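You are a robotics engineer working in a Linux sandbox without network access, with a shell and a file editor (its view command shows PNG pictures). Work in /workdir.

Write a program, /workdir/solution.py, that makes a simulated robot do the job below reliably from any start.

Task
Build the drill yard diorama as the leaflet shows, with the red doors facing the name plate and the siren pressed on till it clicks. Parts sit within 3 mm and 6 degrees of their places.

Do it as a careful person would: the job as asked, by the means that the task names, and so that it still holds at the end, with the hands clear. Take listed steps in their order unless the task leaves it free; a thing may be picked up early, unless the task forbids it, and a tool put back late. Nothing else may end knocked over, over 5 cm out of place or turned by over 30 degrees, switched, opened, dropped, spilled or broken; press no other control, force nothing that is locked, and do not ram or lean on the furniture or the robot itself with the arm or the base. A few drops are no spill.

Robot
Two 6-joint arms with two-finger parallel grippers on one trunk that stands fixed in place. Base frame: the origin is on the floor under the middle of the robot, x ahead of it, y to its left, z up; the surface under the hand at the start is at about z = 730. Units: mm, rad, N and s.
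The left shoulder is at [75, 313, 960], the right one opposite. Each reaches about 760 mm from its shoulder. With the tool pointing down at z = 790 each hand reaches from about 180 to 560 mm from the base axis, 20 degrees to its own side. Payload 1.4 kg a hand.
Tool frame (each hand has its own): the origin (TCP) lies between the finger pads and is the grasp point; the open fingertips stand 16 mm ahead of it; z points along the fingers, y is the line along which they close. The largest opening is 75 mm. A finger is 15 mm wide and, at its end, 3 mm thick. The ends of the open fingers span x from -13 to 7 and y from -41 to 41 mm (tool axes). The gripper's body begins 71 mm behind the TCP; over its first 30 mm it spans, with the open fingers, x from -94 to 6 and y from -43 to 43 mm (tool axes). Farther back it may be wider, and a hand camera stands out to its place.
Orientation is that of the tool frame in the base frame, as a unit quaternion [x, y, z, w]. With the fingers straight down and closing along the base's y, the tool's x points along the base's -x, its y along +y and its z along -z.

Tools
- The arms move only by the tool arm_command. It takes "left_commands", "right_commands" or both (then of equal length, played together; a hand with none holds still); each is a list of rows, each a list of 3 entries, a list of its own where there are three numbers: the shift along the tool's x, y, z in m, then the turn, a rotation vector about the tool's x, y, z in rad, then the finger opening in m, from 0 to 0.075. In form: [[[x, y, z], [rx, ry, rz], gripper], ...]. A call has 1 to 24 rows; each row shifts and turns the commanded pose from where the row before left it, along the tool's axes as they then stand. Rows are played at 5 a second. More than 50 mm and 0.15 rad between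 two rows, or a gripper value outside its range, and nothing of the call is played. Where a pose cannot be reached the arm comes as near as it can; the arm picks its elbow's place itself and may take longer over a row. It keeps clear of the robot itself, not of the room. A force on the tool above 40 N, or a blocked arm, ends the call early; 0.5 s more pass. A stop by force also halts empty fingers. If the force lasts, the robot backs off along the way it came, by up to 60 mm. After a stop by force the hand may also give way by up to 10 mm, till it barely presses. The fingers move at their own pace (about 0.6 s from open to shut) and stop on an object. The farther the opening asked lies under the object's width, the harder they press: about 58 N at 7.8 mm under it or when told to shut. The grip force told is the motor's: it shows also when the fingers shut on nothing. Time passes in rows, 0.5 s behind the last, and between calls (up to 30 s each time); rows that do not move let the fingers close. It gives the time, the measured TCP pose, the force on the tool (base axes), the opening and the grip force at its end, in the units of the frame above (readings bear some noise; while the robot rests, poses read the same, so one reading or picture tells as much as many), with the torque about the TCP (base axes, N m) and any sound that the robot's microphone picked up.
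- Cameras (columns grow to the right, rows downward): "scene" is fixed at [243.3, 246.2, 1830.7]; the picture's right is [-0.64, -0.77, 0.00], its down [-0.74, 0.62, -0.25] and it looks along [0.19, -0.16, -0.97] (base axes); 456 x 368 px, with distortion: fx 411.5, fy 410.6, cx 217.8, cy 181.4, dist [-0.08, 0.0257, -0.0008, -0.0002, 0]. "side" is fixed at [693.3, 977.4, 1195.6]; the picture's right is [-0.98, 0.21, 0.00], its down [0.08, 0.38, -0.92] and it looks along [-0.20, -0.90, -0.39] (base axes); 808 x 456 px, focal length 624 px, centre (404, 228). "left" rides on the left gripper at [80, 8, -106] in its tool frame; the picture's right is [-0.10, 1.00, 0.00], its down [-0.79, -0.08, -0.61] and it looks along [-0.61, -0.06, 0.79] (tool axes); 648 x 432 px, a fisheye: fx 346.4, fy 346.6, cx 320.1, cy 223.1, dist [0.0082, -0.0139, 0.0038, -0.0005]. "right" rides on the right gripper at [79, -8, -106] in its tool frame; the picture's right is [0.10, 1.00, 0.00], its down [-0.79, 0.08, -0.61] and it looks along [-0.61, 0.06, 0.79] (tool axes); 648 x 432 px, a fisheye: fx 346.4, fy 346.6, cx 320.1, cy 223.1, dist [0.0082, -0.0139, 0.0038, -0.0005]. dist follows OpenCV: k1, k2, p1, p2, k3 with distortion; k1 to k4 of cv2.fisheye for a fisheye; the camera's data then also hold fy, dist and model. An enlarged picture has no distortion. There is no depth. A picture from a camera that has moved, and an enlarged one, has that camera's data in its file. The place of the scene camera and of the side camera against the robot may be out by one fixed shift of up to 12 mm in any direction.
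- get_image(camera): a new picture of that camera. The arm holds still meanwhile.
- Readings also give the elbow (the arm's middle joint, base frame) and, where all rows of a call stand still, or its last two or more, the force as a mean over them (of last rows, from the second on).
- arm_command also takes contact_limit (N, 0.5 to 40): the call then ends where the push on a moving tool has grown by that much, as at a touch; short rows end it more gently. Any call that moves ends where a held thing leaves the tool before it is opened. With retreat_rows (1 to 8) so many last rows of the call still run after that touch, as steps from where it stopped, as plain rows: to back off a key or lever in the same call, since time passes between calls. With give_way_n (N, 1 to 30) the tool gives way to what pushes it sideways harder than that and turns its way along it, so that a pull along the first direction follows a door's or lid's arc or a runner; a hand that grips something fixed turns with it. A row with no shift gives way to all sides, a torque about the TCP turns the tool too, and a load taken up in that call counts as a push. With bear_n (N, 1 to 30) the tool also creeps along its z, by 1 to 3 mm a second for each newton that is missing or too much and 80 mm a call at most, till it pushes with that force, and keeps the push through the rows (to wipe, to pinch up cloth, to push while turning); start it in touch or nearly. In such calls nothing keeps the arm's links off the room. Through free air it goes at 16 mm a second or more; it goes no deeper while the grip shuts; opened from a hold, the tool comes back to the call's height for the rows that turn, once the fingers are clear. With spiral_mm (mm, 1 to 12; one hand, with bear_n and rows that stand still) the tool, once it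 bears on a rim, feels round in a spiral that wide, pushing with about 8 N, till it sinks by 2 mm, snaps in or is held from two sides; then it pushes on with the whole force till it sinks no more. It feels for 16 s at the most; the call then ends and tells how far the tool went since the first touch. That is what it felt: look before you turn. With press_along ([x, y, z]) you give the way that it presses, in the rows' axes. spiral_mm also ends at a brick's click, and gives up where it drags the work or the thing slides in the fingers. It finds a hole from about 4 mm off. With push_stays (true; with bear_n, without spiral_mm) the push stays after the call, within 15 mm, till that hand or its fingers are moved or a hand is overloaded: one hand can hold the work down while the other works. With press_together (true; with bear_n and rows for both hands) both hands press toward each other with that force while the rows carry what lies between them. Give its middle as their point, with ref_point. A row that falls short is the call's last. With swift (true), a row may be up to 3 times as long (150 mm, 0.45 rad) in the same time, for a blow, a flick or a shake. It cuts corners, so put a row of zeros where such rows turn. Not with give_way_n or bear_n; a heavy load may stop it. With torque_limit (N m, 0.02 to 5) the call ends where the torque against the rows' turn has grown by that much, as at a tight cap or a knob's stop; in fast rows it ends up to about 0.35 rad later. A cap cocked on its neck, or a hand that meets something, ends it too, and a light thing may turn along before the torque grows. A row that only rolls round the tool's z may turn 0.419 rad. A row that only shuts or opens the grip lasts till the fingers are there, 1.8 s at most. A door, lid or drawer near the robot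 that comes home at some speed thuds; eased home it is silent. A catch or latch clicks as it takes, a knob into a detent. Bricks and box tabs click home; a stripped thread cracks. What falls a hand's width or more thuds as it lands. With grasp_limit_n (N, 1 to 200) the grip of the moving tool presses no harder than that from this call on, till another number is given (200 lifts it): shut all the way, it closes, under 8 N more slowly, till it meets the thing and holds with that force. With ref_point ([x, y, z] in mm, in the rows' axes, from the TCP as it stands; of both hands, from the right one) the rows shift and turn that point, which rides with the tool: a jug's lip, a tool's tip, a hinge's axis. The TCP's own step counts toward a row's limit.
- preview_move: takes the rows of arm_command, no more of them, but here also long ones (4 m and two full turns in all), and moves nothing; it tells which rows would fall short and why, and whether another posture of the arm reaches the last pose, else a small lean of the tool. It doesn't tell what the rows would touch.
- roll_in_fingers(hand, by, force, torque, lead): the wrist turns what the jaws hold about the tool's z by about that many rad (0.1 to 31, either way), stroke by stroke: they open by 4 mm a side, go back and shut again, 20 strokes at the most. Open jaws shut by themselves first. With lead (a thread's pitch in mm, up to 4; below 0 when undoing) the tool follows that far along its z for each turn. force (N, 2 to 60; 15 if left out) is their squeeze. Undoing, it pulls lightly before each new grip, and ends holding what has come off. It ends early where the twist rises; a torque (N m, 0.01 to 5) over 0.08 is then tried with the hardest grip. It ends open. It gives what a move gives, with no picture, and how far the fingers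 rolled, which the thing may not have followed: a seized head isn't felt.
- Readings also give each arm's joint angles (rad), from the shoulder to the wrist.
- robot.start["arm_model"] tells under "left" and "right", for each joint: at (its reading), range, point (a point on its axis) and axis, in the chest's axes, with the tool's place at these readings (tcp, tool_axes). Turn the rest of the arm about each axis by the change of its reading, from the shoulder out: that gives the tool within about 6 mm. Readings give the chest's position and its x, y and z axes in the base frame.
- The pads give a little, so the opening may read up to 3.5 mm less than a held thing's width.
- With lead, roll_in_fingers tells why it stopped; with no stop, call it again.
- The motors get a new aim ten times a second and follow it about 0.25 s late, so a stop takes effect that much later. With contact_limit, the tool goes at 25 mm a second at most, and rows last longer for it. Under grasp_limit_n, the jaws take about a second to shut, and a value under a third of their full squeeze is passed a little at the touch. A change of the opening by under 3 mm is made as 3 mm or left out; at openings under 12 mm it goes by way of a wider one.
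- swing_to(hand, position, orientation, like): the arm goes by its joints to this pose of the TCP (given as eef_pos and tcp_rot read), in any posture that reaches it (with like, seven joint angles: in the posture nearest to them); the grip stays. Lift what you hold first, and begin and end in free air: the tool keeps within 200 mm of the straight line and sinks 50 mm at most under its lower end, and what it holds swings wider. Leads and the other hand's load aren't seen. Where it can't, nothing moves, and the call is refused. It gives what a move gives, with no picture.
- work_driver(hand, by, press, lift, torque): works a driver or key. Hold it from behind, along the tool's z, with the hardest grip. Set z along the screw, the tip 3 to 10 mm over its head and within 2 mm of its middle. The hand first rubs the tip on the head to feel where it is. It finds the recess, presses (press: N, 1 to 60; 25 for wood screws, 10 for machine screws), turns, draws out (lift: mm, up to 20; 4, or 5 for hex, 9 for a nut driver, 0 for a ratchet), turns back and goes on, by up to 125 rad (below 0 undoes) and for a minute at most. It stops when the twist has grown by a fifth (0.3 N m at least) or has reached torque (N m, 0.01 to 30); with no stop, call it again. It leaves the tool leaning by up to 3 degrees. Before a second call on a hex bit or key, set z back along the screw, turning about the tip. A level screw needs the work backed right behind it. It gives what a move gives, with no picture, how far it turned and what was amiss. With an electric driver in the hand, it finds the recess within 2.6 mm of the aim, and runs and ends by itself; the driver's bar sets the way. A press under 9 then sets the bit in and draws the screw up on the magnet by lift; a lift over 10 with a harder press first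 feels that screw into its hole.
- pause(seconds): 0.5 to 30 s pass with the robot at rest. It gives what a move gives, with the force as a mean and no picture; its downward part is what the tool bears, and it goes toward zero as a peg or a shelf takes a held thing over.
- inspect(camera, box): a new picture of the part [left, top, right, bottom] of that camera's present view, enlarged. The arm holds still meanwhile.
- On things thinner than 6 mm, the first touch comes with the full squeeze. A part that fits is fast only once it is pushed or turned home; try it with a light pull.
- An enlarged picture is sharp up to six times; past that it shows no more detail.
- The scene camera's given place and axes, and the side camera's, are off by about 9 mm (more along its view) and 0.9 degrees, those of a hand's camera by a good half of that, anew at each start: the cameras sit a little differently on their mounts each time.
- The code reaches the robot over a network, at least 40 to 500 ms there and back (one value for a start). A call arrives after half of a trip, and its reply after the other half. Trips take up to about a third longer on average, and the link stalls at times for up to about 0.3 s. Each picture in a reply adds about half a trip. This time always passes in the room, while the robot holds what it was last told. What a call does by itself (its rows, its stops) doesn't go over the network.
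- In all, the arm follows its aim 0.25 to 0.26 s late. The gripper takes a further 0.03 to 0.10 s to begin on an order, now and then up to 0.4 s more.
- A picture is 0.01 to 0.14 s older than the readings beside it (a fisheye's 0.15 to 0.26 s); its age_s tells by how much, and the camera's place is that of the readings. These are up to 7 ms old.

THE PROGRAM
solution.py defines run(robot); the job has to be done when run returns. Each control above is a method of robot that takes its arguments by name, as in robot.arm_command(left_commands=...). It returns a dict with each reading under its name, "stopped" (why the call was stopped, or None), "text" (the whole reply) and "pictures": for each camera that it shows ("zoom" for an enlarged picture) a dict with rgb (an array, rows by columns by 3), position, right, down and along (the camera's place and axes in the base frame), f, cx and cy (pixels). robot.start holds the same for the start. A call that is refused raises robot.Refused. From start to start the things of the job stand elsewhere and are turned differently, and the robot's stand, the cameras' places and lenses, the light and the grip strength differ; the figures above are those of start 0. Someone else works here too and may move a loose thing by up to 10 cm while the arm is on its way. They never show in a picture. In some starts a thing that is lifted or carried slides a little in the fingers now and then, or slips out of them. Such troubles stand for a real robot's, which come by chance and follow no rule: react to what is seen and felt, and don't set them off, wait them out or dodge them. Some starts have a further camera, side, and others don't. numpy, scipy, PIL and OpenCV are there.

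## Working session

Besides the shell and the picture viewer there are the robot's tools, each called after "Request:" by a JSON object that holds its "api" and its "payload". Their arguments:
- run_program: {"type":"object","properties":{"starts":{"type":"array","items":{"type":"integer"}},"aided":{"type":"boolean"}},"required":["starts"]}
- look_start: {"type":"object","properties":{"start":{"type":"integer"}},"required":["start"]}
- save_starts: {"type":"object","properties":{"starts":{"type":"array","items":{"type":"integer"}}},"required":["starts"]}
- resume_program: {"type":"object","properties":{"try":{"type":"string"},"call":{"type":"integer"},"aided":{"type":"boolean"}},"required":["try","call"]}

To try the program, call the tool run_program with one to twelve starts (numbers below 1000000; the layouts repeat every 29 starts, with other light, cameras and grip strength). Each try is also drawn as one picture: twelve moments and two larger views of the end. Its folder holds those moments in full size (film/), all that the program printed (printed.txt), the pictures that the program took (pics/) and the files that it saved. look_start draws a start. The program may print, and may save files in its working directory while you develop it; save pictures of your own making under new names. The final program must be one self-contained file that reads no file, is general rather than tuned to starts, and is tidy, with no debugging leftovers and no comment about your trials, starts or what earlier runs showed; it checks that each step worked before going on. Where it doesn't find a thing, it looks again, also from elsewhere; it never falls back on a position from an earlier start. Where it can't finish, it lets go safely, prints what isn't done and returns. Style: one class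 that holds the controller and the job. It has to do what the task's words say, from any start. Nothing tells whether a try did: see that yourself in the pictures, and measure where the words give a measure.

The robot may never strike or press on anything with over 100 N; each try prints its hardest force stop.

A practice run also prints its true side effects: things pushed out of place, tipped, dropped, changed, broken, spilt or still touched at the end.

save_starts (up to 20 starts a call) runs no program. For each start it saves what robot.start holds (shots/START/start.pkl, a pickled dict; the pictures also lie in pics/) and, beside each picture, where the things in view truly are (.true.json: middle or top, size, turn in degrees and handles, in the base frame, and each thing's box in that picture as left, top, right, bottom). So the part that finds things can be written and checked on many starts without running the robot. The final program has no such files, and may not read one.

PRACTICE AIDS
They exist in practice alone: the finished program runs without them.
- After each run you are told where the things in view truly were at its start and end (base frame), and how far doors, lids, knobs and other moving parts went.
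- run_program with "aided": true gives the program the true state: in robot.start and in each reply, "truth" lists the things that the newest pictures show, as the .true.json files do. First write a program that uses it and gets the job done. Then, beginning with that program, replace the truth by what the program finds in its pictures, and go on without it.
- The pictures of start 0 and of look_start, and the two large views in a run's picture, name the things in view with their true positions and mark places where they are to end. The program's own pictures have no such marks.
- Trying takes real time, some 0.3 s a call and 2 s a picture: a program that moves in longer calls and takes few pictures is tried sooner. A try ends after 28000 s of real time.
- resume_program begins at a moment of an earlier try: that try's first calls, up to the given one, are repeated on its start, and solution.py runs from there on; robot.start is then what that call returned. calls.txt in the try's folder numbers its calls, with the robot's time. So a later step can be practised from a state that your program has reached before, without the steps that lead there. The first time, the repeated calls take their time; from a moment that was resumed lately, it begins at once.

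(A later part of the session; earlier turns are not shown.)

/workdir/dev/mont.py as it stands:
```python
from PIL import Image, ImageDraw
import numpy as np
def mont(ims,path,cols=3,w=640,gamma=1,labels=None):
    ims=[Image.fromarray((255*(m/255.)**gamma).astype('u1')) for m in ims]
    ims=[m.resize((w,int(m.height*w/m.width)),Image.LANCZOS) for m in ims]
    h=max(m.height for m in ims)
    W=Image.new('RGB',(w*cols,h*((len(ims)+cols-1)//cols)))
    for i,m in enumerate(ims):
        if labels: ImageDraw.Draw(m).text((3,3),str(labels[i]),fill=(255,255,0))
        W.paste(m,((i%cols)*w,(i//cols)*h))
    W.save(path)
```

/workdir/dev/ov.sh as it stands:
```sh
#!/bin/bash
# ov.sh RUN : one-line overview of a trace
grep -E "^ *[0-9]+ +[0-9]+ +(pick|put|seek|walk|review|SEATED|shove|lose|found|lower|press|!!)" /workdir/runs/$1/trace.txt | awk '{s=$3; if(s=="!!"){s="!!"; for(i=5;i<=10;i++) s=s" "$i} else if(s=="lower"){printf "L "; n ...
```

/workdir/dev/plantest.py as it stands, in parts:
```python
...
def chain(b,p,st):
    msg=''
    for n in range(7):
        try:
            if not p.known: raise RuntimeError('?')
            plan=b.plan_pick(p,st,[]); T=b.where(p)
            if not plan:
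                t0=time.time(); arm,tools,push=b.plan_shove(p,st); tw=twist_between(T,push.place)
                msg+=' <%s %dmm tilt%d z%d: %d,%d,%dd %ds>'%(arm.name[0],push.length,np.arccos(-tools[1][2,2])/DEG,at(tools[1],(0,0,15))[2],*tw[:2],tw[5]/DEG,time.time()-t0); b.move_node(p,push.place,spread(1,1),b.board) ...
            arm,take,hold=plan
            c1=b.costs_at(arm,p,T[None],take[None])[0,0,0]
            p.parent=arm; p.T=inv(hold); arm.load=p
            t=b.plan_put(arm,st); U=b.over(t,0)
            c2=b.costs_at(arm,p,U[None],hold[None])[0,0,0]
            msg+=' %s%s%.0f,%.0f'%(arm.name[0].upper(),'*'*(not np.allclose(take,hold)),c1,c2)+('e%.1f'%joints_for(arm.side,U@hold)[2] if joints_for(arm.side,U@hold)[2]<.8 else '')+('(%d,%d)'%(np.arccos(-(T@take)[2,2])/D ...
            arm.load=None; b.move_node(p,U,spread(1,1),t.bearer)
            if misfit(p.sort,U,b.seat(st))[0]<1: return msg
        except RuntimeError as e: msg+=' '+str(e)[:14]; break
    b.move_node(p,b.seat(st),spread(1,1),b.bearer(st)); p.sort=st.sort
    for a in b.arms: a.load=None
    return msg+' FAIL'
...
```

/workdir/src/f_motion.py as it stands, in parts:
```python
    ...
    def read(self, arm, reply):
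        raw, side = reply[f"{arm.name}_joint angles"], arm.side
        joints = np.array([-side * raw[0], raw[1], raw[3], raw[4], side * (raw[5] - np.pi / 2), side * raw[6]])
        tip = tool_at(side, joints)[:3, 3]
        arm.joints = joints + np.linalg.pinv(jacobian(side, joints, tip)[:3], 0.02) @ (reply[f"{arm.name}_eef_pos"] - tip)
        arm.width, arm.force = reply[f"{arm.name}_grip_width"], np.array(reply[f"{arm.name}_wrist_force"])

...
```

```bash
cd /workdir; sed -i 's/p.parent=arm; p.T=inv(hold); arm.load=p$/p.parent=arm; p.T=inv(hold); arm.load=p; arm.step=st/; s/t=b.plan_put(arm,st)/t=b.plan_put(arm,[])/' dev/plantest.py; (timeout 560 python3 dev/plantest.py $(seq 0 14) > /tmp/p1.txt 2>&1 &) ; timeout 560 python3 dev/plantest.py $(seq 15 28) > /tmp/p2.txt 2>&1; sleep 15; cat /tmp/p1.txt /tmp/p2.txt | cut -c1-260
```

```text
0  |butt R0,1 |hous <l 65mm tilt48 z766: 7,42,-38d 2s> L*1,1 L0,0 |roof L0,1 |stor L0,0 |stor L0,0 |stor L1,1 |deck L1,1 |sire L2,2 |post R4,4 |post R0,0 20s
1  |butt R0,0(0,0) R0,3(37,52) |hous L*0,0 |roof L1,1 |stor L0,0 |stor L0,0 |stor L0,0 |deck L1,1 |sire L0,1 |post L3,3 |post R0,0 11s
2  |butt R0,0 |hous R0,0 |roof L2,1 |stor L0,0 |stor L0,0 |stor L0,0 |deck L1,1 |sire L0,1 |post L3,3 |post R0,0 3s
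3  |butt R0,1 |hous <r 65mm tilt48 z783: 10,-41,38d 2s> R*1,1 |roof R1,1 L2,1 |stor L0,0 |stor L0,0 |stor L0,0 |deck L1,1 |sire L2,2 |post R4,4 |post R0,0 11s
15  |butt R0,0 |hous R0,0 |roof R1,1 |stor L0,0 |stor L0,0 |stor L0,0 |deck L1,1 |sire L2,1 |post R1,1 |post R0,0 4s
16  |butt R0,0 |hous L0,0 |roof L1,1 |stor L0,0 |stor L0,0 |stor L0,0 |deck L1,1 |sire L2,1 |post L3,3 |post R0,0 3s
17  |butt R0,0 |hous R*0,1 |roof R2,1 |stor L0,0 |stor L0,0 |stor L0,0 |deck L0,1 |sire L1,1 |post R3,3 |post R0,0 2s
18  |butt R0,0 |hous R0,0 |roof L2,1 |stor L0,0 |stor L0,0 |stor L0,0 |deck L1,1 |sire L0,1 |post L3,3 |post R0,0 3s
19  |butt R0,0 |hous R2,0 |roof R2,1 |stor L0,0 |stor L0,0 |stor L0,0 |deck L1,1 |sire L0,1 |post R1,2 |post R0,0 3s
20  |butt R0,0 |hous R*1,1 L0,0 |roof R1,2 |stor L0,0 |stor L0,0 |stor L0,0 |deck L1,1 |sire L1,2 |post R1,1 |post R0,0 20s
21  |butt R0,0 |hous R*0,0 |roof L1,1 |stor L0,0 |stor L0,0 |stor R*1,1 |deck L1,1 |sire L3,2 |post R3,3 |post R0,0 3s
22  |butt R0,0 |hous R0,0 |roof R1,1 |stor L0,0 |stor R0,0 |stor L0,0 |deck L1,1 |sire L1,1 |post R1,1 |post R0,0 3s
23  |butt R0,0 |hous R0,0 |roof L1,1 |stor L0,0 |stor L0,0 |stor L0,0 |deck L1,1 |sire L1,1 |post R1,2 |post R0,0 3s
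24  |butt R0,0 |hous R0,0 |roof L1,1 |stor L0,0 |stor L0,0 |stor L0,0 |deck L1,1 |sire L0,1 |post R1,2 |post R0,0 3s
25  |butt R0,0 |hous R0,0 |roof R2,1e0.7 |stor L0,0 |stor L0,0 |stor L0,0 |deck L1,1 |sire L1,1 |post L3,3 |post R0,0 3s
26  |butt R0,0 |hous R*0,0 |roof L2,1 |stor L0,0 |stor L0,0 |stor L0,0 |deck L1,1 |sire L1,1 |post L3,3 |post R0,0 2s
27  |butt R0,0 |hous R1,0 |roof L1,1 |stor L0,0 |stor L0,0 |stor L0,0 |deck L1,1 |sire L0,1 |post L3,3 |post R0,0 3s
28  |butt R0,0 |hous L*1,1 |roof L0,1 |stor L0,0 |stor L0,0 |stor L0,0 |deck L1,1 |sire L1,1 |post L3,3 |post R0,0 5s
```

```bash
sleep 45; tail -n +5 /tmp/p1.txt | cut -c1-260; pgrep -fa plantest
```

```text
4  |butt R0,0 |hous R0,0 L0,0 |roof L1,1 |stor L0,0 |stor L0,0 |stor L*0,0 |deck L1,1 |sire L0,0(4,4) L1,4(40,45) |post L3,3 |post R0,0 46s
5  |butt R0,0 |hous L*0,0 |roof R1,1 |stor L0,0 |stor L0,0 |stor L0,0 |deck L1,1 |sire L3,3 |post R1,1 |post R0,0 5s
6  |butt R0,0 |hous L*0,0 |roof L2,1 |stor L0,1 |stor L0,0 |stor L0,0 |deck L1,1 |sire L1,1 |post L3,3 |post R0,0 2s
7  |butt R0,0e0.7 |hous R0,0 |roof R1,2 |stor L0,0 |stor L0,0 |stor L0,0 |deck L2,1 |sire L2,3e0.8 |post R3,3 |post R0,0 15s
8  |butt R0,0(0,0) R0,3(37,52) |hous R*0,0 |roof R1,1 |stor L0,0 |stor L0,0 |stor L0,0 |deck L1,1 |sire L1,2 |post R1,1 |post R0,0 10s
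8873 timeout 560 python3 dev/plantest.py 0 1 2 3 4 5 6 7 8 9 10 11 12 13 14
```

```bash
sleep 30; tail -n +10 /tmp/p1.txt | cut -c1-260
```

```text
9  |butt R0,0 |hous R0,0 L0,0 |roof L1,1 |stor L0,0 |stor L0,0 |stor R1,1 |deck L1,1 |sire <l 20mm tilt19 z744: -18,-6,0d 5s> L1,1 |post L3,3 |post R0,0 22s
10  |butt R0,0 |hous R0,0 |roof L1,1 |stor L*0,0 |stor L0,0 |stor L0,0 |deck L1,1 |sire L3,3 |post R1,2 |post R0,0 2s
```

Request:
{"api": "run_program", "payload": {"starts": [1,21,3,0,13,20], "aided": true}}

```text
start 1: the program ran to its end; ended at 618 s after 468 calls; force stops 0; side effects: none; picture: runs/021_start1/film.png
truly, at the start (base frame, mm): tower ground storey middle [257.0, 185.0, 768.0], turned 71.0 degrees; tower window storey middle [561.0, 152.0, 768.0], turned -160.0 degrees; tower window storey middle [495.0, 482.0, 768.0], turned 134.0 degrees; tower roof deck middle [323.0, 388.0, 754.0], turned 29.0 degrees; model pump house middle [569.0, -72.0, 767.0], turned 81.0 degrees; pump house roof middle [332.0, -140.0, 752.0], turned 157.0 degrees; model water butt middle [347.0, -303.0, 744.0], turned -180.0 degrees; model lantern post middle [442.0, -217.0, 787.0], turned -90.0 degrees; model lantern post middle [502.0, -217.0, 787.0], turned -90.0 degrees; model siren middle [292.0, -56.0, 748.0], turned 154.0 degrees; diorama base middle [412.0, 103.0, 750.0], turned -90.0 degrees; diorama project board middle [412.0, 103.0, 739.0], turned -90.0 degrees; diorama leaflet middle [728.0, 52.0, 863.0], turned -90.0 degrees
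truly, at the end (base frame, mm): tower ground storey middle [436.0, 175.0, 782.0], turned -90.0 degrees; tower window storey middle [436.0, 174.0, 832.0], turned 90.0 degrees; tower window storey middle [436.0, 174.0, 882.0], turned -90.0 degrees; tower roof deck middle [436.0, 174.0, 918.0], turned 180.0 degrees; model pump house middle [438.0, 75.0, 781.0], turned -90.0 degrees; pump house roof middle [438.0, 75.0, 814.0], turned 90.0 degrees; model water butt middle [446.0, -1.0, 772.0], turned 178.0 degrees; model lantern post middle [366.0, 211.0, 792.0], turned -30.0 degrees; model lantern post middle [366.0, -5.0, 792.0], turned 134.0 degrees; model siren middle [436.0, 174.0, 936.0], turned 170.0 degrees; diorama base middle [412.0, 103.0, 750.0], turned -90.0 degrees
Setback: the left arm has no free way
The diorama is built.
done 10 real 2550 cpu 107 sim 618

start 21: the program ran to its end; ended at 772 s after 485 calls; force stops 0; side effects: none; picture: runs/021_start21/film.png
truly, at the start (base frame, mm): tower ground storey middle [332.0, 129.0, 768.0], turned 115.0 degrees; tower window storey middle [650.0, -16.0, 764.0], turned -7.0 degrees; tower window storey middle [579.0, 392.0, 768.0], turned -147.0 degrees; tower roof deck middle [360.0, 307.0, 754.0], turned -46.0 degrees; model pump house middle [607.0, -135.0, 767.0], turned 115.0 degrees; pump house roof middle [330.0, -84.0, 752.0], turned 72.0 degrees; model water butt middle [390.0, -326.0, 758.0], turned -111.0 degrees; model lantern post middle [492.0, -267.0, 787.0], turned -90.0 degrees; model lantern post middle [552.0, -267.0, 787.0], turned -90.0 degrees; model siren middle [288.0, -172.0, 739.0], turned -140.0 degrees; diorama base middle [462.0, 53.0, 750.0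], turned -90.0 degrees; diorama project board middle [462.0, 53.0, 739.0], turned -90.0 degrees
truly, at the end (base frame, mm): tower ground storey middle [486.0, 125.0, 782.0], turned -90.0 degrees; tower window storey middle [486.0, 124.0, 832.0], turned 0.0 degrees; tower window storey middle [486.0, 124.0, 882.0], turned -90.0 degrees; tower roof deck middle [485.0, 124.0, 918.0], turned 0.0 degrees; model pump house middle [488.0, 25.0, 781.0], turned -90.0 degrees; pump house roof middle [489.0, 26.0, 814.0], turned 90.0 degrees; model water butt middle [496.0, -51.0, 772.0], turned -65.0 degrees; model lantern post middle [416.0, 161.0, 792.0], turned -103.0 degrees; model lantern post middle [416.0, -55.0, 792.0], turned 138.0 degrees; model siren middle [485.0, 124.0, 936.0], turned -22.0 degrees
Setback: the fingers have not met the window storey
The diorama is built.
done 10 real 2990 cpu 115 sim 772

start 3: the program ran to its end; ended at 1089 s after 610 calls; force stops 0; side effects: none; picture: runs/021_start3/film.png
truly, at the start (base frame, mm): tower ground storey middle [367.0, 245.0, 768.0], turned 140.0 degrees; tower window storey middle [486.0, 325.0, 768.0], turned 23.0 degrees; tower window storey middle [649.0, 397.0, 768.0], turned -76.0 degrees; tower roof deck middle [392.0, 419.0, 754.0], turned -164.0 degrees; model pump house middle [713.0, -180.0, 763.0], turned 113.0 degrees; pump house roof middle [517.0, -112.0, 752.0], turned -90.0 degrees; model water butt middle [366.0, -198.0, 758.0], turned 156.0 degrees; model lantern post middle [542.0, -217.0, 787.0], turned -90.0 degrees; model lantern post middle [602.0, -217.0, 787.0], turned -90.0 degrees; model siren middle [417.0, -68.0, 748.0], turned 35.0 degrees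; diorama base middle [512.0, 103.0, 750.0], turned -90.0 degrees; diorama project board middle [512.0, 103.0, 739.0], turned -90.0 degrees
truly, at the end (base frame, mm): tower ground storey middle [536.0, 175.0, 782.0], turned -89.0 degrees; tower window storey middle [536.0, 175.0, 832.0], turned -179.0 degrees; tower window storey middle [535.0, 175.0, 882.0], turned -89.0 degrees; tower roof deck middle [535.0, 174.0, 918.0], turned -89.0 degrees; model pump house middle [538.0, 75.0, 781.0], turned -90.0 degrees; pump house roof middle [539.0, 75.0, 814.0], turned -90.0 degrees; model water butt middle [546.0, -1.0, 772.0], turned 22.0 degrees; model lantern post middle [466.0, 211.0, 792.0], turned 75.0 degrees; model lantern post middle [466.0, -5.0, 792.0], turned -74.0 degrees; model siren middle [535.0, 174.0, 936.0], turned 64.0 degrees
Setback: the left arm does not reach that far
The diorama is built.
done 10 real 4311 cpu 143 sim 1089

start 0: the program ran to its end; ended at 937 s after 697 calls; force stops 0; side effects: none; picture: runs/021_start0/film.png
truly, at the start (base frame, mm): tower ground storey middle [377.0, 228.0, 768.0], turned -3.0 degrees; tower window storey middle [572.0, 283.0, 768.0], turned 165.0 degrees; tower window storey middle [685.0, 310.0, 766.0], turned -157.0 degrees; tower roof deck middle [451.0, 475.0, 754.0], turned -131.0 degrees; model pump house middle [680.0, 145.0, 766.0], turned -108.0 degrees; pump house roof middle [350.0, -110.0, 752.0], turned -128.0 degrees; model water butt middle [408.0, -292.0, 749.0], turned -163.0 degrees; model lantern post middle [542.0, -217.0, 787.0], turned -90.0 degrees; model lantern post middle [602.0, -217.0, 787.0], turned -90.0 degrees; model siren middle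 [393.0, 14.0, 748.0], turned -132.0 degrees; diorama base middle [512.0, 103.0, 750.0], turned -90.0 degrees; diorama project board middle [512.0, 103.0, 739.0], turned -90.0 degrees
truly, at the end (base frame, mm): tower ground storey middle [536.0, 175.0, 782.0], turned -90.0 degrees; tower window storey middle [536.0, 175.0, 832.0], turned 0.0 degrees; tower window storey middle [536.0, 175.0, 882.0], turned -180.0 degrees; tower roof deck middle [535.0, 175.0, 918.0], turned -180.0 degrees; model pump house middle [538.0, 75.0, 781.0], turned -90.0 degrees; pump house roof middle [538.0, 74.0, 814.0], turned -90.0 degrees; model water butt middle [546.0, -1.0, 772.0], turned 16.0 degrees; model lantern post middle [466.0, 211.0, 792.0], turned -77.0 degrees; model lantern post middle [466.0, -5.0, 793.0], turned -88.0 degrees; model siren middle [535.0, 175.0, 936.0], turned -162.0 degrees
Setback: the water butt does not go into its place
Setback: the left arm was stopped: stopped in row 6 (left hand): the held thing left the tool; the commanded pose is now the measured one
Setback: the left arm was stopped: stopped in row 6 (left hand): the held thing left the tool; the commanded pose is now the measured one
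Setback: the right arm is held back
The diorama is built.
done 10 real 4064 cpu 147 sim 937

start 13: the program ran to its end; ended at 670 s after 526 calls; force stops 0; side effects: none; picture: runs/021_start13/film.png
truly, at the start (base frame, mm): tower ground storey middle [336.0, 249.0, 768.0], turned 57.0 degrees; tower window storey middle [384.0, 447.0, 766.0], turned -138.0 degrees; tower window storey middle [519.0, 364.0, 768.0], turned -35.0 degrees; tower roof deck middle [362.0, 348.0, 754.0], turned -90.0 degrees; model pump house middle [464.0, -344.0, 765.0], turned 119.0 degrees; pump house roof middle [276.0, -177.0, 752.0], turned 147.0 degrees; model water butt middle [357.0, -356.0, 744.0], turned -11.0 degrees; model lantern post middle [442.0, -267.0, 787.0], turned -90.0 degrees; model lantern post middle [502.0, -267.0, 787.0], turned -90.0 degrees; model siren middle [316.0, -20.0, 748.0], turned -97.0 degrees; diorama base middle [412.0, 53.0, 750.0], turned -90.0 degrees; diorama project board middle [412.0, 53.0, 739.0], turned -90.0 degrees
truly, at the end (base frame, mm): tower ground storey middle [436.0, 125.0, 782.0], turned -90.0 degrees; tower window storey middle [436.0, 124.0, 882.0], turned -180.0 degrees; tower window storey middle [436.0, 124.0, 832.0], turned 180.0 degrees; tower roof deck middle [437.0, 124.0, 918.0], turned 0.0 degrees; model pump house middle [438.0, 25.0, 781.0], turned -90.0 degrees; pump house roof middle [438.0, 25.0, 814.0], turned 90.0 degrees; model water butt middle [446.0, -51.0, 772.0], turned 59.0 degrees; model lantern post middle [366.0, 161.0, 792.0], turned -28.0 degrees; model lantern post middle [366.0, -55.0, 792.0], turned -151.0 degrees; model siren middle [437.0, 124.0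, 936.0], turned -82.0 degrees; diorama base middle [412.0, 53.0, 750.0], turned -90.0 degrees
Setback: the right arm was stopped: stopped in row 24 (right hand): the held thing left the tool; the commanded pose is now the measured one
Setback: the lantern post is not where it was
Setback: the lantern post is not where it was
Setback: the right arm was stopped: stopped in row 17 (right hand): the held thing left the tool; the commanded pose is now the measured one
The diorama is built.
done 10 real 2728 cpu 126 sim 670

start 20: the program ran to its end; ended at 476 s after 359 calls; force stops 0; side effects: none; picture: runs/021_start20/film.png
truly, at the start (base frame, mm): tower ground storey middle [386.0, 179.0, 768.0], turned -2.0 degrees; tower window storey middle [594.0, 118.0, 768.0], turned 115.0 degrees; tower window storey middle [604.0, 288.0, 768.0], turned 5.0 degrees; tower roof deck middle [325.0, 3.0, 754.0], turned -175.0 degrees; model pump house middle [639.0, -31.0, 764.0], turned 89.0 degrees; pump house roof middle [298.0, -184.0, 752.0], turned 154.0 degrees; model water butt middle [337.0, -305.0, 758.0], turned -119.0 degrees; model lantern post middle [492.0, -317.0, 787.0], turned -90.0 degrees; model lantern post middle [552.0, -317.0, 787.0], turned -90.0 degrees; model siren middle [308.0, -92.0, 748.0], turned -145.0 degrees; diorama base middle [462.0, 3.0, 750.0], turned -90.0 degrees; diorama project board middle [462.0, 3.0, 739.0], turned -90.0 degrees
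truly, at the end (base frame, mm): tower ground storey middle [486.0, 75.0, 782.0], turned -90.0 degrees; tower window storey middle [486.0, 74.0, 832.0], turned 0.0 degrees; tower window storey middle [486.0, 74.0, 882.0], turned 0.0 degrees; tower roof deck middle [486.0, 74.0, 918.0], turned -90.0 degrees; model pump house middle [488.0, -25.0, 781.0], turned -90.0 degrees; pump house roof middle [488.0, -24.0, 814.0], turned 90.0 degrees; model water butt middle [496.0, -101.0, 772.0], turned 166.0 degrees; model lantern post middle [416.0, 111.0, 792.0], turned -29.0 degrees; model lantern post middle [416.0, -105.0, 792.0], turned 131.0 degrees; model siren middle [486.0, 74.0, 936.0], turned -131.0 degrees; diorama base middle [462.0, 3.0, 750.0], turned -90.0 degrees; diorama project board middle [462.0, 3.0, 739.0], turned -90.0 degrees
Setback: the left arm has no free way
The diorama is built.
done 10 real 2026 cpu 80 sim 475
```

```bash
cd /workdir; cp -r src /tmp/src_021; for r in 1 21 3 0 13 20; do echo == $r; dev/ov.sh 021_start$r | cut -c1-2500; done
```

```text
== 1
0:seek_base  11:found ('water 25:pick water put35 L 49:pick water put59 L OK@118 | 85:pick pump put93 L 105:pick pump put114 L OK@197 | 133:pick roof put141 L OK@223 | 153:pick ground put161 L OK@254 | 174:pick window put182 L OK@285 | 196:pick window put204 L OK@315 | 219:pick roof put229 L OK@352 | 246:pick siren 246:!! left arm has no free way') 247:pick siren put258 L 279:press left OK@409 | 293:pick lantern put306 L OK@467 | 335:pick lantern put345 L 365:pick lantern put375 L 394:pick lantern put403 L 422:pick lantern put430 L L OK@600 | 458:review  OK@612 | OK@612 | OK@612 | OK@612 | OK@612 | 
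== 21
0:seek_base  12:found ('pump 26:seek water 38:found ('water 38:pick water put48 L OK@110 | 65:pick pump put73 L 83:pick pump put91 L OK@189 | 106:pick roof put115 L OK@230 | 131:pick ground put138 L OK@266 | 153:pick window 160:!! fingers have not met the window 162:pick window put171 L OK@316 | 183:pick window put193 L OK@358 | 207:pick roof put214 L OK@393 | 230:pick siren put241 L 261:pick siren put273 L 288:press left OK@508 | 301:pick lantern put310 L L L 366:pick lantern put376 L OK@652 | 407:pick lantern put419 L 439:pick lantern put451 L OK@756 | 476:review  OK@764 | OK@764 | OK@764 | OK@764 | OK@764 | 
== 3
0:seek_base  12:found ('water 26:pick water put36 L OK@109 | 57:pick pump 57:shove pump 64:pick pump 64:shove pump 71:pick pump put81 L 94:pick pump put102 L OK@241 | 120:pick roof put130 L 140:pick roof put149 L 159:pick roof put166 L 176:pick roof put183 L 193:pick roof put200 L 210:pick roof put218 L 228:pick roof put235 L 245:pick roof put253 L 263:pick roof put270 L 280:pick roof put288 L 299:pick roof put311 L OK@588 | 325:pick ground put333 L OK@629 | 348:pick window put358 L OK@676 | 373:pick window put381 L OK@710 | 393:pick roof put401 L L 421:!! left arm does not reach that put422 L 432:pick roof put440 L OK@825 | 458:pick siren put469 L 493:press left OK@895 | 504:pick lantern put513 L 539:pick lantern put549 L OK@1016 | 572:pick lantern put584 L OK@1066 | 600:review  OK@1079 | OK@1079 | OK@1079 | OK@1079 | OK@1079 | 
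== 0
0:seek_base  12:found ('water 21:lose siren 21:found ('siren', 21:lose roof 21:found ('roof', 25:pick water 30:lose roof 30:found ('roof', put41 L L L L L 131:!! water butt does not go into put132 135:lose siren 135:found ('siren', L L L OK@212 | 186:pick pump 186:shove pump 195:pick pump put208 209:lose pump 209:!! left arm was stopped: stopped in 211:seek pump 213:found ('pump 213:walk_round pump 215:pick pump put223 L 234:pick pump put242 L OK@368 | 267:pick roof put276 L OK@398 | 288:pick ground put295 L OK@427 | 307:pick window put315 L OK@463 | 332:pick window put343 L OK@496 | 355:pick roof put365 366:lose roof 366:!! left arm was stopped: stopped in 368:seek roof 370:found ('roof 370:pick roof put379 L OK@553 | 391:pick siren put401 L 422:press left OK@613 | 438:pick lantern put448 L 474:pick lantern put485 L 507:pick lantern put516 L 538:pick lantern put547 L 569:pick lantern put579 L 595:pick lantern put604 L L OK@854 | 638:pick lantern 641:!! right arm is held back')  642:pick lantern put651 L L OK@921 | 688:review  OK@929 | OK@929 | OK@929 | OK@929 | OK@929 | 
== 13
0:seek_base  12:found ('water 26:pick water put37 L 51:pick water put61 L OK@118 | 93:walk_round pump 95:pick pump put104 L OK@158 | 121:pick roof put129 L OK@183 | 143:pick ground put152 L L OK@231 | 181:pick window put189 L OK@263 | 204:pick window put212 L OK@294 | 228:pick roof put236 L OK@324 | 252:pick siren put262 L 277:press left OK@363 | 287:pick lantern put298 L L L OK@433 | 357:pick lantern put367 368:lose lantern 368:!! right arm was stopped: stopped in 370:seek lantern 372:found ('lantern 372:pick lantern 372:shove lantern 380:lose lantern 380:found ('lantern 380:!! lantern post is not where it 381:pick lantern 381:shove lantern 388:lose lantern 388:found ('lantern 388:!! lantern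 post is not where it 389:pick lantern put398 399:lose lantern 399:!! right arm was stopped: stopped in 401:seek lantern 403:found ('lantern 403:pick lantern put413 L L 451:pick lantern put460 L 479:pick lantern put488 L OK@652 | 516:review  OK@664 | OK@664 | OK@664 | OK@664 | OK@664 | 
== 20
0:seek_base  12:found ('water 26:pick water put36 L OK@76 | 59:pick pump put70 L 82:pick pump put91 L OK@159 | 108:pick roof put116 L OK@187 | 132:pick ground put141 L OK@222 | 159:pick window put169 L OK@254 | 183:pick window put191 L OK@280 | 203:pick roof put211 L L OK@319 | 235:pick siren 235:!! left arm has no free way') 236:pick siren put247 L L 277:press left OK@378 | 291:pick lantern put302 L OK@419 | 322:pick lantern put332 L OK@458 | 349:review  OK@469 | OK@469 | OK@469 | OK@469 | OK@469 | 
```

View /workdir/runs/021_start0/film.png

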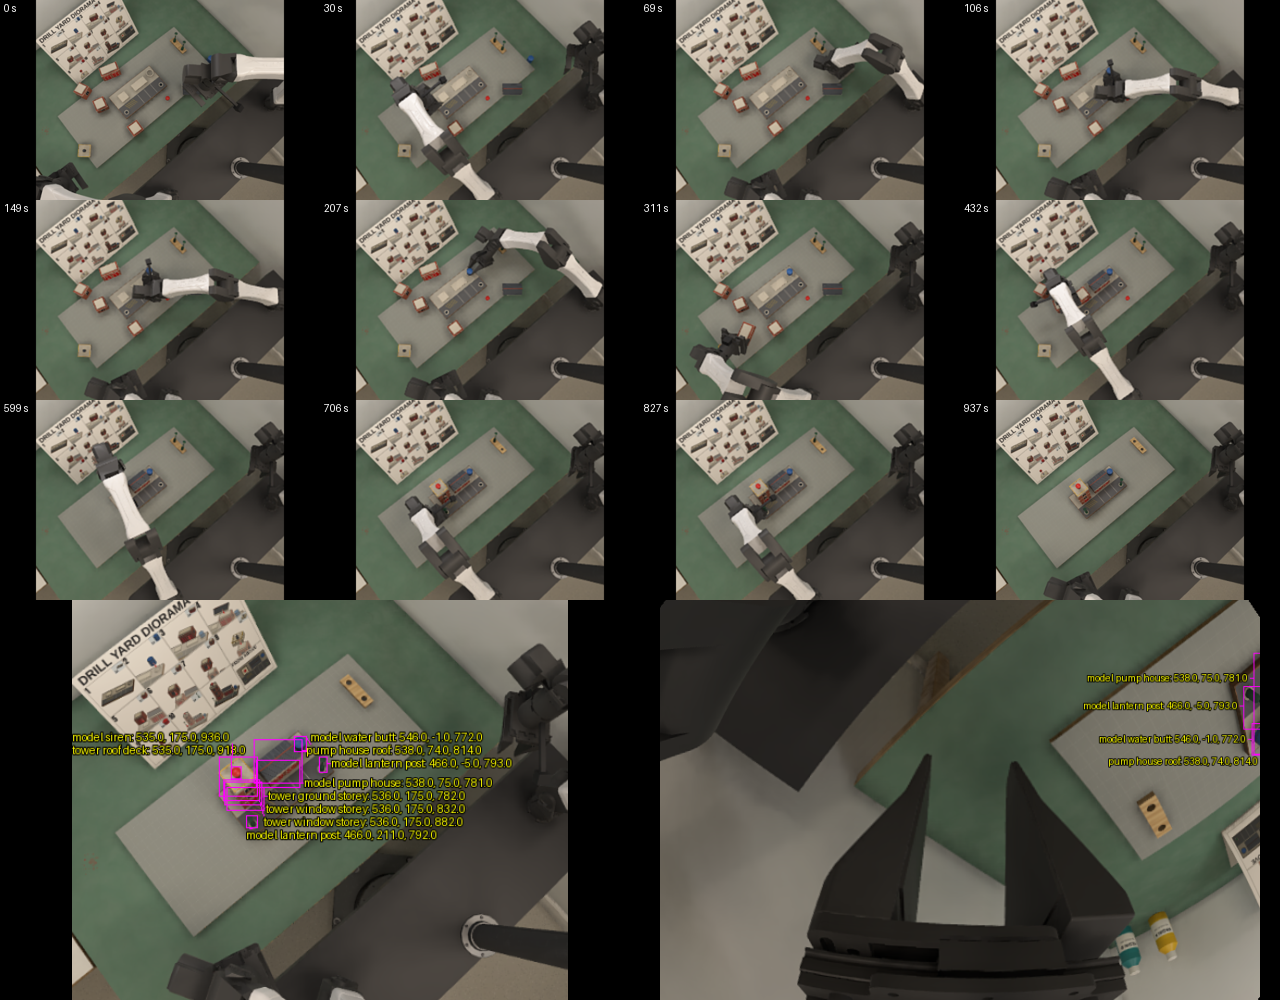

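```bash
cd /workdir; awk '$1>=335 && $1<=458' runs/021_start1/trace.txt | grep -v "aim \|plan_\|F \[" | cut -c1-150 | awk '!/ see / || /lanter/' | head -120
```

```text
335   467    see right base 0.51/251 1.9mm 0.2d; lanter 0.55/111 2.1mm 0.7d; NO window 0.72/49 0.0mm 0.0d
335   467    misfit [ 1.7  1.4 -0.7] 0.8d
335   467  SEATED lantern post
335   467  pick lantern post lantern post
335   467     -> right at [ 507.7 -213.9  729.3] pinch [ 0.  0. 24.] tilt 15 
338   478   see right lanter 0.58/97 1.3mm 0.8d
340   481   see right board 0.59/243 2.4mm 0.2d; lanter 0.49/191 0.7mm 0.7d
340   481     miss [-3.   3.3 -4.2] [-0.1  0.6  0.2] 4.2 step [ 0 14  0  0 19  5]
341   482     miss [0.6 1.4 1.2] [-1.1 -0.3 -0.3] 1.5 step [  0   0   0   0   7 -11]
342   485   grip 0 -> 12.8
345   486     load 0.31 [  8.3   0.  -13. ] axis [ 29   0 -96] anchor [  8.4   0.  -11.8]
345   486  put right
345   486     -> base [370.1  -2.  736.3] tilt 17
349   495     load 0.30 [  7.7   0.1 -10. ] axis [ 30   0 -95] anchor [  7.7   0.  -10. ]
352   498      load 0.28 [ 7.6  0.1 -9.6] axis [ 30   0 -95] anchor [  7.7   0.  -10. ]
352   498      miss [-1.5 -1.5 -1.7] [-0.3  0.2  0. ] 2.9 step [0 4 0 5 2 0]
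355   500      load 0.28 [ 7.7  0.1 -9.9] axis [ 30   0 -95] anchor [  7.7   0.  -10. ]
355   500      miss [-0.7 -1.3 -1.7] [-0.3 -0.2  0. ] 1.6 step [  0   4   0   0   0 -12]
355   500   lower right 
358   503      load 0.30 [ 7.6  0.1 -9.7] axis [ 30   0 -95] anchor [  7.7   0.  -10. ]
358   503      misfit [-0.2 -0.4  8.3] 1.1d
358   503      miss [  0.3   0.4 -10.5] [ 0.8 -0.8 -0. ] 13.2 step [  0  26   0 -26   0 -12]
361   505      load 0.28 [ 7.3  0.  -8.8] axis [ 29   0 -96] anchor [  7.7   0.  -10. ]
361   505      misfit [ 0.2  0.2 -0. ] 0.7d
361   505   release right base
363   508    grip 34 -> 33.6
365   510    see right base 0.57/245 1.6mm 0.2d; lanter 0.42/94 3.1mm 2.7d; NO pump h 0.30/138 0.1mm 0.0d; NO window 0.54/32 0.0mm 0.0d
365   510    misfit [-2.   2.1  0.5] 2.3d
365   510  pick lantern post lantern post
365   510     -> right at [368.2   0.3 736.7] pinch [ 0.  0. 24.] tilt 12 
367   513   see right base 0.56/246 1.8mm 0.4d; lanter 0.41/103 3.1mm 1.8d; NO pump h 0.47/84 0.1mm 0.0d; NO window 0.73/65 0.0mm 0.0d
369   515   see right base 0.50/244 0.8mm 0.3d; lanter 0.47/199 3.1mm 2.2d; NO ground 0.30/37 0.0mm 0.0d; NO window 0.61/24 0.0mm 0.0d
369   515     miss [ 1.6 -0.7 -3.2] [ 0.3 -1.8 -0.2] 2.2 step [  0  10   0 -12 -11 -11]
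370   517     miss [2.  1.  1.1] [ 0.8 -1.7  0.2] 2.2 step [ 0  0  0 -9 -7 -4]
371   518     miss [-0.7 -1.  -0.2] [ 0.3 -0.7  0.5] 1.1 step [0 0 0 5 0 0]
372   521   grip 0 -> 12.8
375   522     load 0.31 [  6.3  -0.1 -12.7] axis [ 27  -1 -96] anchor [  6.2   0.  -10.3]
375   522  put right
375   522     -> base [370.1  -1.7 736.1] tilt 15
378   524     load 0.29 [  6.2  -0.1 -12.7] axis [ 27  -1 -96] anchor [  6.3  -0.1 -12.7]
381   526      load 0.29 [  6.2  -0.1 -12.7] axis [ 27  -1 -96] anchor [  6.3  -0.1 -12.7]
381   526      miss [-1.  -2.  -2.2] [-0.3  0.4  0. ] 2.6 step [0 5 0 4 0 0]
384   528      load 0.28 [  6.1  -0.1 -12.7] axis [ 27  -1 -96] anchor [  6.3  -0.1 -12.7]
384   528      miss [-0.1 -0.8 -0.4] [-0.1  0.1  0. ] 1.4 step [  0   0   0   0   0 -11]
384   528   lower right 
387   531      load 0.30 [  6.2  -0.1 -12.7] axis [ 27  -1 -96] anchor [  6.3  -0.1 -12.7]
387   531      misfit [-0.4 -0.5  8.7] 0.9d
387   531      miss [  0.5   0.5 -10.8] [ 0.8 -0.4 -0. ] 13.6 step [  0  27   0 -27   0 -10]
390   533      load 0.31 [  6.8   0.1 -12.3] axis [ 29   0 -96] anchor [  6.3  -0.1 -12.7]
390   533      misfit [-0.6 -0.5  0.2] 1.2d
390   533   release right base
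392   536    grip 34 -> 33.6
394   538    see right base 0.57/245 1.6mm 0.2d; lanter 0.42/94 3.1mm 2.6d; NO pump h 0.46/81 0.0mm 0.0d; NO window 0.53/27 0.0mm 0.0d
394   538    misfit [-2.8  2.4  0.8] 2.9d
394   538  pick lantern post lantern post
394   538     -> right at [367.3   0.8 737. ] pinch [ 0.  0. 24.] tilt 12 
396   541   see right base 0.56/246 1.8mm 0.3d; lanter 0.43/103 4.7mm 2.7d; NO pump h 0.47/84 0.1mm 0.0d; NO window 0.77/53 0.0mm 0.0d
398   544   see right base 0.51/244 0.8mm 0.3d; lanter 0.48/211 1.7mm 1.2d; NO ground 0.33/32 0.0mm 0.0d; NO window 0.62/15 0.0mm 0.0d
398   544     miss [2.4 1.4 0.5] [ 0.8 -1.3 -0. ] 2.4 step [  0   0   0 -12  -7  -6]
399   546     miss [ 0.6 -0.1  0.3] [ 0.4 -0.6  0.3] 0.7 step [ 0  0  0  0 -4  5]
400   548   grip 0 -> 12.8
403   549     load 0.30 [  5.9  -0.  -12.1] axis [ 28  -1 -96] anchor [  6.1   0.  -10.5]
403   549  put right
403   549     -> base [370.1  -1.6 736.1] tilt 16
406   552     load 0.29 [  5.8  -0.1 -12. ] axis [ 28  -1 -96] anchor [  5.9  -0.  -12.1]
409   554      load 0.27 [  5.9  -0.1 -12.2] axis [ 28  -1 -96] anchor [  5.9  -0.  -12.1]
409   554      miss [ 0.3 -0.8 -0. ] [-0.4 -0.2  0. ] 1.8 step [ 0  0  0  0 -4 -6]
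412   556      load 0.29 [  5.9  -0.  -12.1] axis [ 28  -1 -96] anchor [  5.9  -0.  -12.1]
412   556      miss [-0.7 -0.6 -0.8] [-0.3  0.2  0. ] 1.2 step [ 0  0  0  0  0 -9]
412   556   lower right 
415   558      load 0.28 [  5.9  -0.  -12.1] axis [ 28  -1 -96] anchor [  5.9  -0.  -12.1]
415   558      misfit [-0.2 -0.6 10. ] 0.7d
415   558      miss [  0.2   0.6 -12.5] [ 0.5 -0.4 -0. ] 15.7 step [  0  32   0 -30   0  -7]
418   561      load 0.29 [  5.4  -0.  -10.6] axis [ 27   0 -96] anchor [  5.9  -0.  -12.1]
418   561      misfit [ 0.3 -0.8 -0.3] 0.9d
418   561   release right base
420   564    grip 34 -> 33.6
422   566    see right base 0.58/243 1.1mm 0.1d; lanter 0.42/92 4.2mm 3.4d; NO pump h 0.41/94 0.1mm 0.0d; NO window 0.54/36 0.1mm 0.0d
422   566    misfit [-1.9  2.2  0.2] 2.5d
422   566  pick lantern post lantern post
422   566     -> right at [368.2   0.6 736.3] pinch [ 0.  0. 24.] tilt 12 
424   568   see right base 0.55/245 2.0mm 0.4d; lanter 0.42/105 4.5mm 2.7d; NO pump h 0.47/86 0.1mm 0.0d; NO window 0.74/62 0.1mm 0.0d
426   571   see right base 0.52/244 0.9mm 0.2d; lanter 0.47/201 1.4mm 1.6d; NO ground 0.31/40 0.0mm 0.0d; NO window 0.62/20 0.0mm 0.0d
426   571     miss [ 1.6  0.4 -0.4] [ 0.8 -0.8  0. ] 1.5 step [ 0  0  0 -6 -6 -5]
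427   574   grip 0 -> 12.8
430   576     load 0.30 [  7.6   0.3 -12.1] axis [ 28   1 -96] anchor [  7.6   0.  -10.8]
430   576  put right
430   576     -> base [370.1  -1.5 736.1] tilt 16
433   578     load 0.31 [  7.5   0.3 -11.9] axis [ 28   1 -96] anchor [  7.6   0.3 -12.1]
436   580      load 0.29 [  7.5   0.3 -12.1] axis [ 28   1 -96] anchor [  7.6   0.3 -12.1]
436   580      miss [0.8 1.4 0.7] [ 0.3 -0.3 -0. ] 2.6 step [ 0  0  0 -5  0  0]
439   582      load 0.30 [  7.4   0.3 -12. ] axis [ 28   1 -96] anchor [  7.6   0.3 -12.1]
439   582      miss [-0.3 -0.2  0.7] [-0.  -0.1  0. ] 1.5 step [  0   0   0   0   0 -12]
439   582   lower right 
442   585      load 0.29 [  7.4   0.3 -12.1] axis [ 28   1 -96] anchor [  7.6   0.3 -12.1]
442   585      misfit [ 0.8  1.2 13.1] 0.5d
442   585      miss [ -0.9  -1.2 -15.9] [ 0.2 -0.5 -0. ] 20.0 step [  0  40   0 -29   0 -10]
445   588      load 0.29 [  7.4   0.3 -12.1] axis [ 28   1 -96] anchor [  7.6   0.3 -12.1]
445   588      misfit [ 3.6  1.2 13.1] 0.8d
448   590      load 0.29 [  7.6   0.3 -12.1] axis [ 28   1 -96] anchor [  7.6   0.3 -12.1]
448   590      miss [-0.3  0.8  0.6] [ 0.4  0.1 -0. ] 1.5 step [0 0 0 0 4 0]
448   590   lower right 
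451   592      load 0.28 [  7.5   0.2 -12. ] axis [ 28   1 -96] anchor [  7.6   0.3 -12.1]
451   592      misfit [ 0.2 -0.5 11.6] 0.8d
451   592      miss [ -0.3   0.5 -14.4] [ 0.8 -0.2 -0. ] 18.0 step [  0  35   0 -32   3 -10]
454   595      load 0.31 [  7.2   0.2 -11.1] axis [ 27   1 -96] anchor [  7.6   0.3 -12.1]
454   595      misfit [0.2 0.2 0.2] 0.7d
454   595   release right base
456   598    grip 34 -> 33.6
458   600    see right base 0.58/243 1.8mm 0.2d; lanter 0.43/87 2.1mm 1.8d; NO pump h 0.42/93 0.1mm 0.0d; NO window 0.58/39 0.0mm 0.0d
458   600    misfit [-0.1 -1.8  0.5] 1.4d
458   600  SEATED lantern post
458   600  review
```

```bash
cd /workdir; awk '$1>=120 && $1<=325' runs/021_start3/trace.txt | grep -E "\->|load" | grep -v grip | cut -c1-150 | awk '/->/{print; n=0; next} n<1{print; n++}'
```

```text
120   241     -> right at [ 524.2 -113.6  737.6] pinch [0. 0. 8.] tilt 1 
130   260     load 0.44 [2.3 0.  8.4] axis [   0    0 -100] anchor [2.2 0.  9.4]
130   260     -> board [ 414.  -183.5  737.4] tilt 0
132   269     load 0.47 [2.2 0.  8.5] axis [   0    0 -100] anchor [2.3 0.  8.4]
140   280     -> right at [ 411.7 -182.9  736. ] pinch [16.  0.  8.] tilt 1 
149   295     load 0.46 [16.4  0.2  5.8] axis [  -1    0 -100] anchor [16.   0.   5.9]
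149   295     -> board [ 414.  -183.4  737.1] tilt 0
151   299     load 0.46 [16.4  0.2  5.8] axis [  -1    0 -100] anchor [16.4  0.2  5.8]
159   310     -> right at [ 413.8 -183.   735.8] pinch [16.  0.  8.] tilt 1 
166   322     load 0.47 [16.4  0.1  7.4] axis [  -2    1 -100] anchor [16.3  0.   7.4]
166   322     -> board [ 413.9 -183.3  736.8] tilt 1
168   326     load 0.46 [16.4  0.1  7.4] axis [  -2    1 -100] anchor [16.4  0.1  7.4]
176   337     -> right at [ 413.3 -181.9  735.4] pinch [16.  0.  8.] tilt 1 
183   349     load 0.47 [15.   0.1  6.8] axis [  -1    0 -100] anchor [14.9  0.   7. ]
183   349     -> board [ 413.9 -183.3  736.6] tilt 1
185   354     load 0.46 [15.1  0.2  6.8] axis [  -1    0 -100] anchor [15.   0.1  6.8]
193   365     -> right at [ 416.1 -182.5  735.2] pinch [16.  0.  8.] tilt 1 
200   376     load 0.48 [15.7  0.2  7.8] axis [  -1    0 -100] anchor [15.4  0.   7.9]
200   376     -> board [ 413.8 -183.3  736.5] tilt 1
202   381     load 0.47 [15.7  0.2  7.8] axis [  -1    0 -100] anchor [15.7  0.2  7.8]
210   392     -> right at [ 412.3 -182.3  735.3] pinch [16.  0.  8.] tilt 1 
218   405     load 0.49 [16.5  0.   8.7] axis [  -1    0 -100] anchor [15.7  0.   9. ]
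218   405     -> board [ 413.8 -183.3  736.3] tilt 1
220   410     load 0.47 [16.6  0.   8.6] axis [  -1    0 -100] anchor [16.5  0.   8.7]
228   421     -> right at [ 414.5 -181.4  734.9] pinch [16.  0.  8.] tilt 1 
235   432     load 0.48 [16.9  0.1  7.9] axis [  -1    1 -100] anchor [16.3  0.   7.7]
235   432     -> board [ 413.7 -183.4  736.1] tilt 1
237   437     load 0.47 [16.9  0.1  8. ] axis [  -1    1 -100] anchor [16.9  0.1  7.9]
245   449     -> right at [ 415.2 -182.4  734.9] pinch [16.  0.  8.] tilt 1 
253   462     load 0.47 [15.8  0.2  5.9] axis [   0    0 -100] anchor [15.4  0.   6.1]
253   462     -> board [ 413.7 -183.4  736. ] tilt 0
255   466     load 0.46 [15.8  0.2  5.9] axis [   0    0 -100] anchor [15.8  0.2  5.9]
263   477     -> right at [ 413.3 -182.   735.3] pinch [16.  0.  8.] tilt 1 
270   489     load 0.48 [17.2  0.1  7.6] axis [  -1    0 -100] anchor [17.1  0.   7.4]
270   489     -> board [ 413.7 -183.4  735.9] tilt 1
272   493     load 0.45 [17.2  0.1  7.6] axis [  -1    0 -100] anchor [17.2  0.1  7.6]
280   504     -> right at [ 413.8 -181.6  734.7] pinch [16.  0.  8.] tilt 1 
288   517     load 0.47 [16.1 -0.1  7.9] axis [  -1    0 -100] anchor [15.6  0.   7.9]
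288   517     -> board [ 503.6 -108.3  735.5] tilt 1
291   528     load 0.34 [16.1 -0.1  8.2] axis [  -1    0 -100] anchor [16.1 -0.1  7.9]
299   539     -> left at [ 502.1 -107.1  735.5] pinch [16. -0.  8.] tilt 29 
311   567     load 0.42 [-16.4  -0.1  17.1] axis [-49   1 -87] anchor [-15.2  -0.   17.8]
311   567     -> pump house [544.9  74.5 796.9] tilt 29
313   571     load 0.38 [-16.4  -0.1  17.1] axis [-49   1 -87] anchor [-16.4  -0.1  17.1]
325   588     -> left at [370.5 245.7 735.7] pinch [ 0.  0. 26.] tilt 1 
```

```bash
cd /workdir; cat dev/st.py dev/lib.py | head -40; cat > /tmp/t40.py <<'EOF'
exec(open('/workdir/dev/st.py').read())
EOF
ls runs/021_start3/state* | head -30 | tr '\n' ' '
```

```text
exec(open('/workdir/dev/lib.py').read())
exec('import zlib'+open('/workdir/dev/show.py').read().split("if __name__")[0].split('import zlib')[1])
exec(open('/workdir/dev/trace.py').read())
def state(run,n):
    b=Builder.__new__(Builder); restore(b,'/workdir/runs/%s/state_%03d.pk'%(run,n)); return b
import sys,glob,pickle,time
sys.path.insert(0,'/workdir/dev')
exec(compile(''.join(open(f).read() for f in sorted(glob.glob('/workdir/src/[a-y]_*.py'))),'/tmp/all.py','exec'))
open('/tmp/all.py','w').write(''.join(open(f).read() for f in sorted(glob.glob('/workdir/src/[a-y]_*.py'))))
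from mont import mont
import kin,tru
np.set_printoptions(precision=2,suppress=True,linewidth=170)
def overlay(view,things,others=(),crop=None,up=1,gamma=.8,size=600):
    e=edge_points(view,list(things),list(others),1,4000)
    im=(255*(view.rgb/255.)**gamma).astype('u1'); u=project(view,e.points)
    if crop and len(u):
        c=(u.min(0)+u.max(0))/2; h=(u.max(0)-u.min(0)).max()*crop/2
        k=size/(2*h); M=np.array([[k,0,size/2-k*c[0]],[0,k,size/2-k*c[1]]])
        im=cv2.warpAffine(im,M,(size,size),flags=cv2.INTER_CUBIC); u=u*k+M[:,2]
    elif up>1:
        im=cv2.resize(im,None,fx=up,fy=up,interpolation=cv2.INTER_CUBIC); u=(u+.5)*up-.5
    for p in u: cv2.circle(im,(int(p[0]*16),int(p[1]*16)),10,(0,255,255),-1,cv2.LINE_AA,4)
    return im
def render(view,things,k=2):
    h,w=view.rgb.shape[:2]; px=np.stack(np.meshgrid(np.arange(0,w,k),np.arange(0,h,k)),-1)
    r=rays_through(view,px).reshape(-1,3)
    return np.vstack([cast(things,view.T[:3,3],r[i:i+20000])[1] for i in range(0,len(r),20000)]).reshape(px.shape[0],-1,3).astype('u1')
NAMES={'tower ground storey':GROUND,'tower window storey':WINDOW,'tower roof deck':DECK,'model pump house':HOUSE,'pump house roof':ROOF,'model water butt':BUTT,'model lantern post':POST,'model siren':SIREN,'diorama base':BASE}
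def world(truth):
    out=[]
    for t in truth:
        if t['name'] in NAMES:
            k=NAMES[t['name']]; R=spin(Z,t['yaw']*DEG)
            if t['tilt']>45: R=R@spin(X,t['tilt']*DEG)
            elif t['tilt']>1:
                c=np.array(t['centre'])-[b for b in truth if b['name']=='diorama base'][0]['centre']
                way=X*np.sign(c[0]) if 160-abs(c[0])<380-abs(c[1]) else Y*np.sign(c[1])
                R=spin(np.cross(Z,way),t['tilt']*DEG)@R
            out.append((k,shift(t['centre'])@R@shift(-k.middle)))
    B=[T for n,T in out if n is BASE][0]@shift(0,0,-9)
runs/021_start3/state_026.pk runs/021_start3/state_057.pk runs/021_start3/state_064.pk runs/021_start3/state_071.pk runs/021_start3/state_094.pk runs/021_start3/state_120.pk runs/021_start3/state_140.pk runs/021_start3/state_159.pk runs/021_start3/state_176.pk runs/021_start3/state_193.pk runs/021_start3/state_210.pk runs/021_start3/state_228.pk runs/021_start3/state_245.pk runs/021_start3/state_263.pk runs/021_start3/state_280.pk runs/021_start3/state_299.pk runs/021_start3/state_325.pk runs/021_start3/state_348.pk runs/021_start3/state_373.pk runs/021_start3/state_393.pk runs/021_start3/state_432.pk runs/021_start3/state_458.pk runs/021_start3/state_504.pk runs/021_start3/state_539.pk runs/021_start3/state_572.pk runs/021_start3/state_600.pk 
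```

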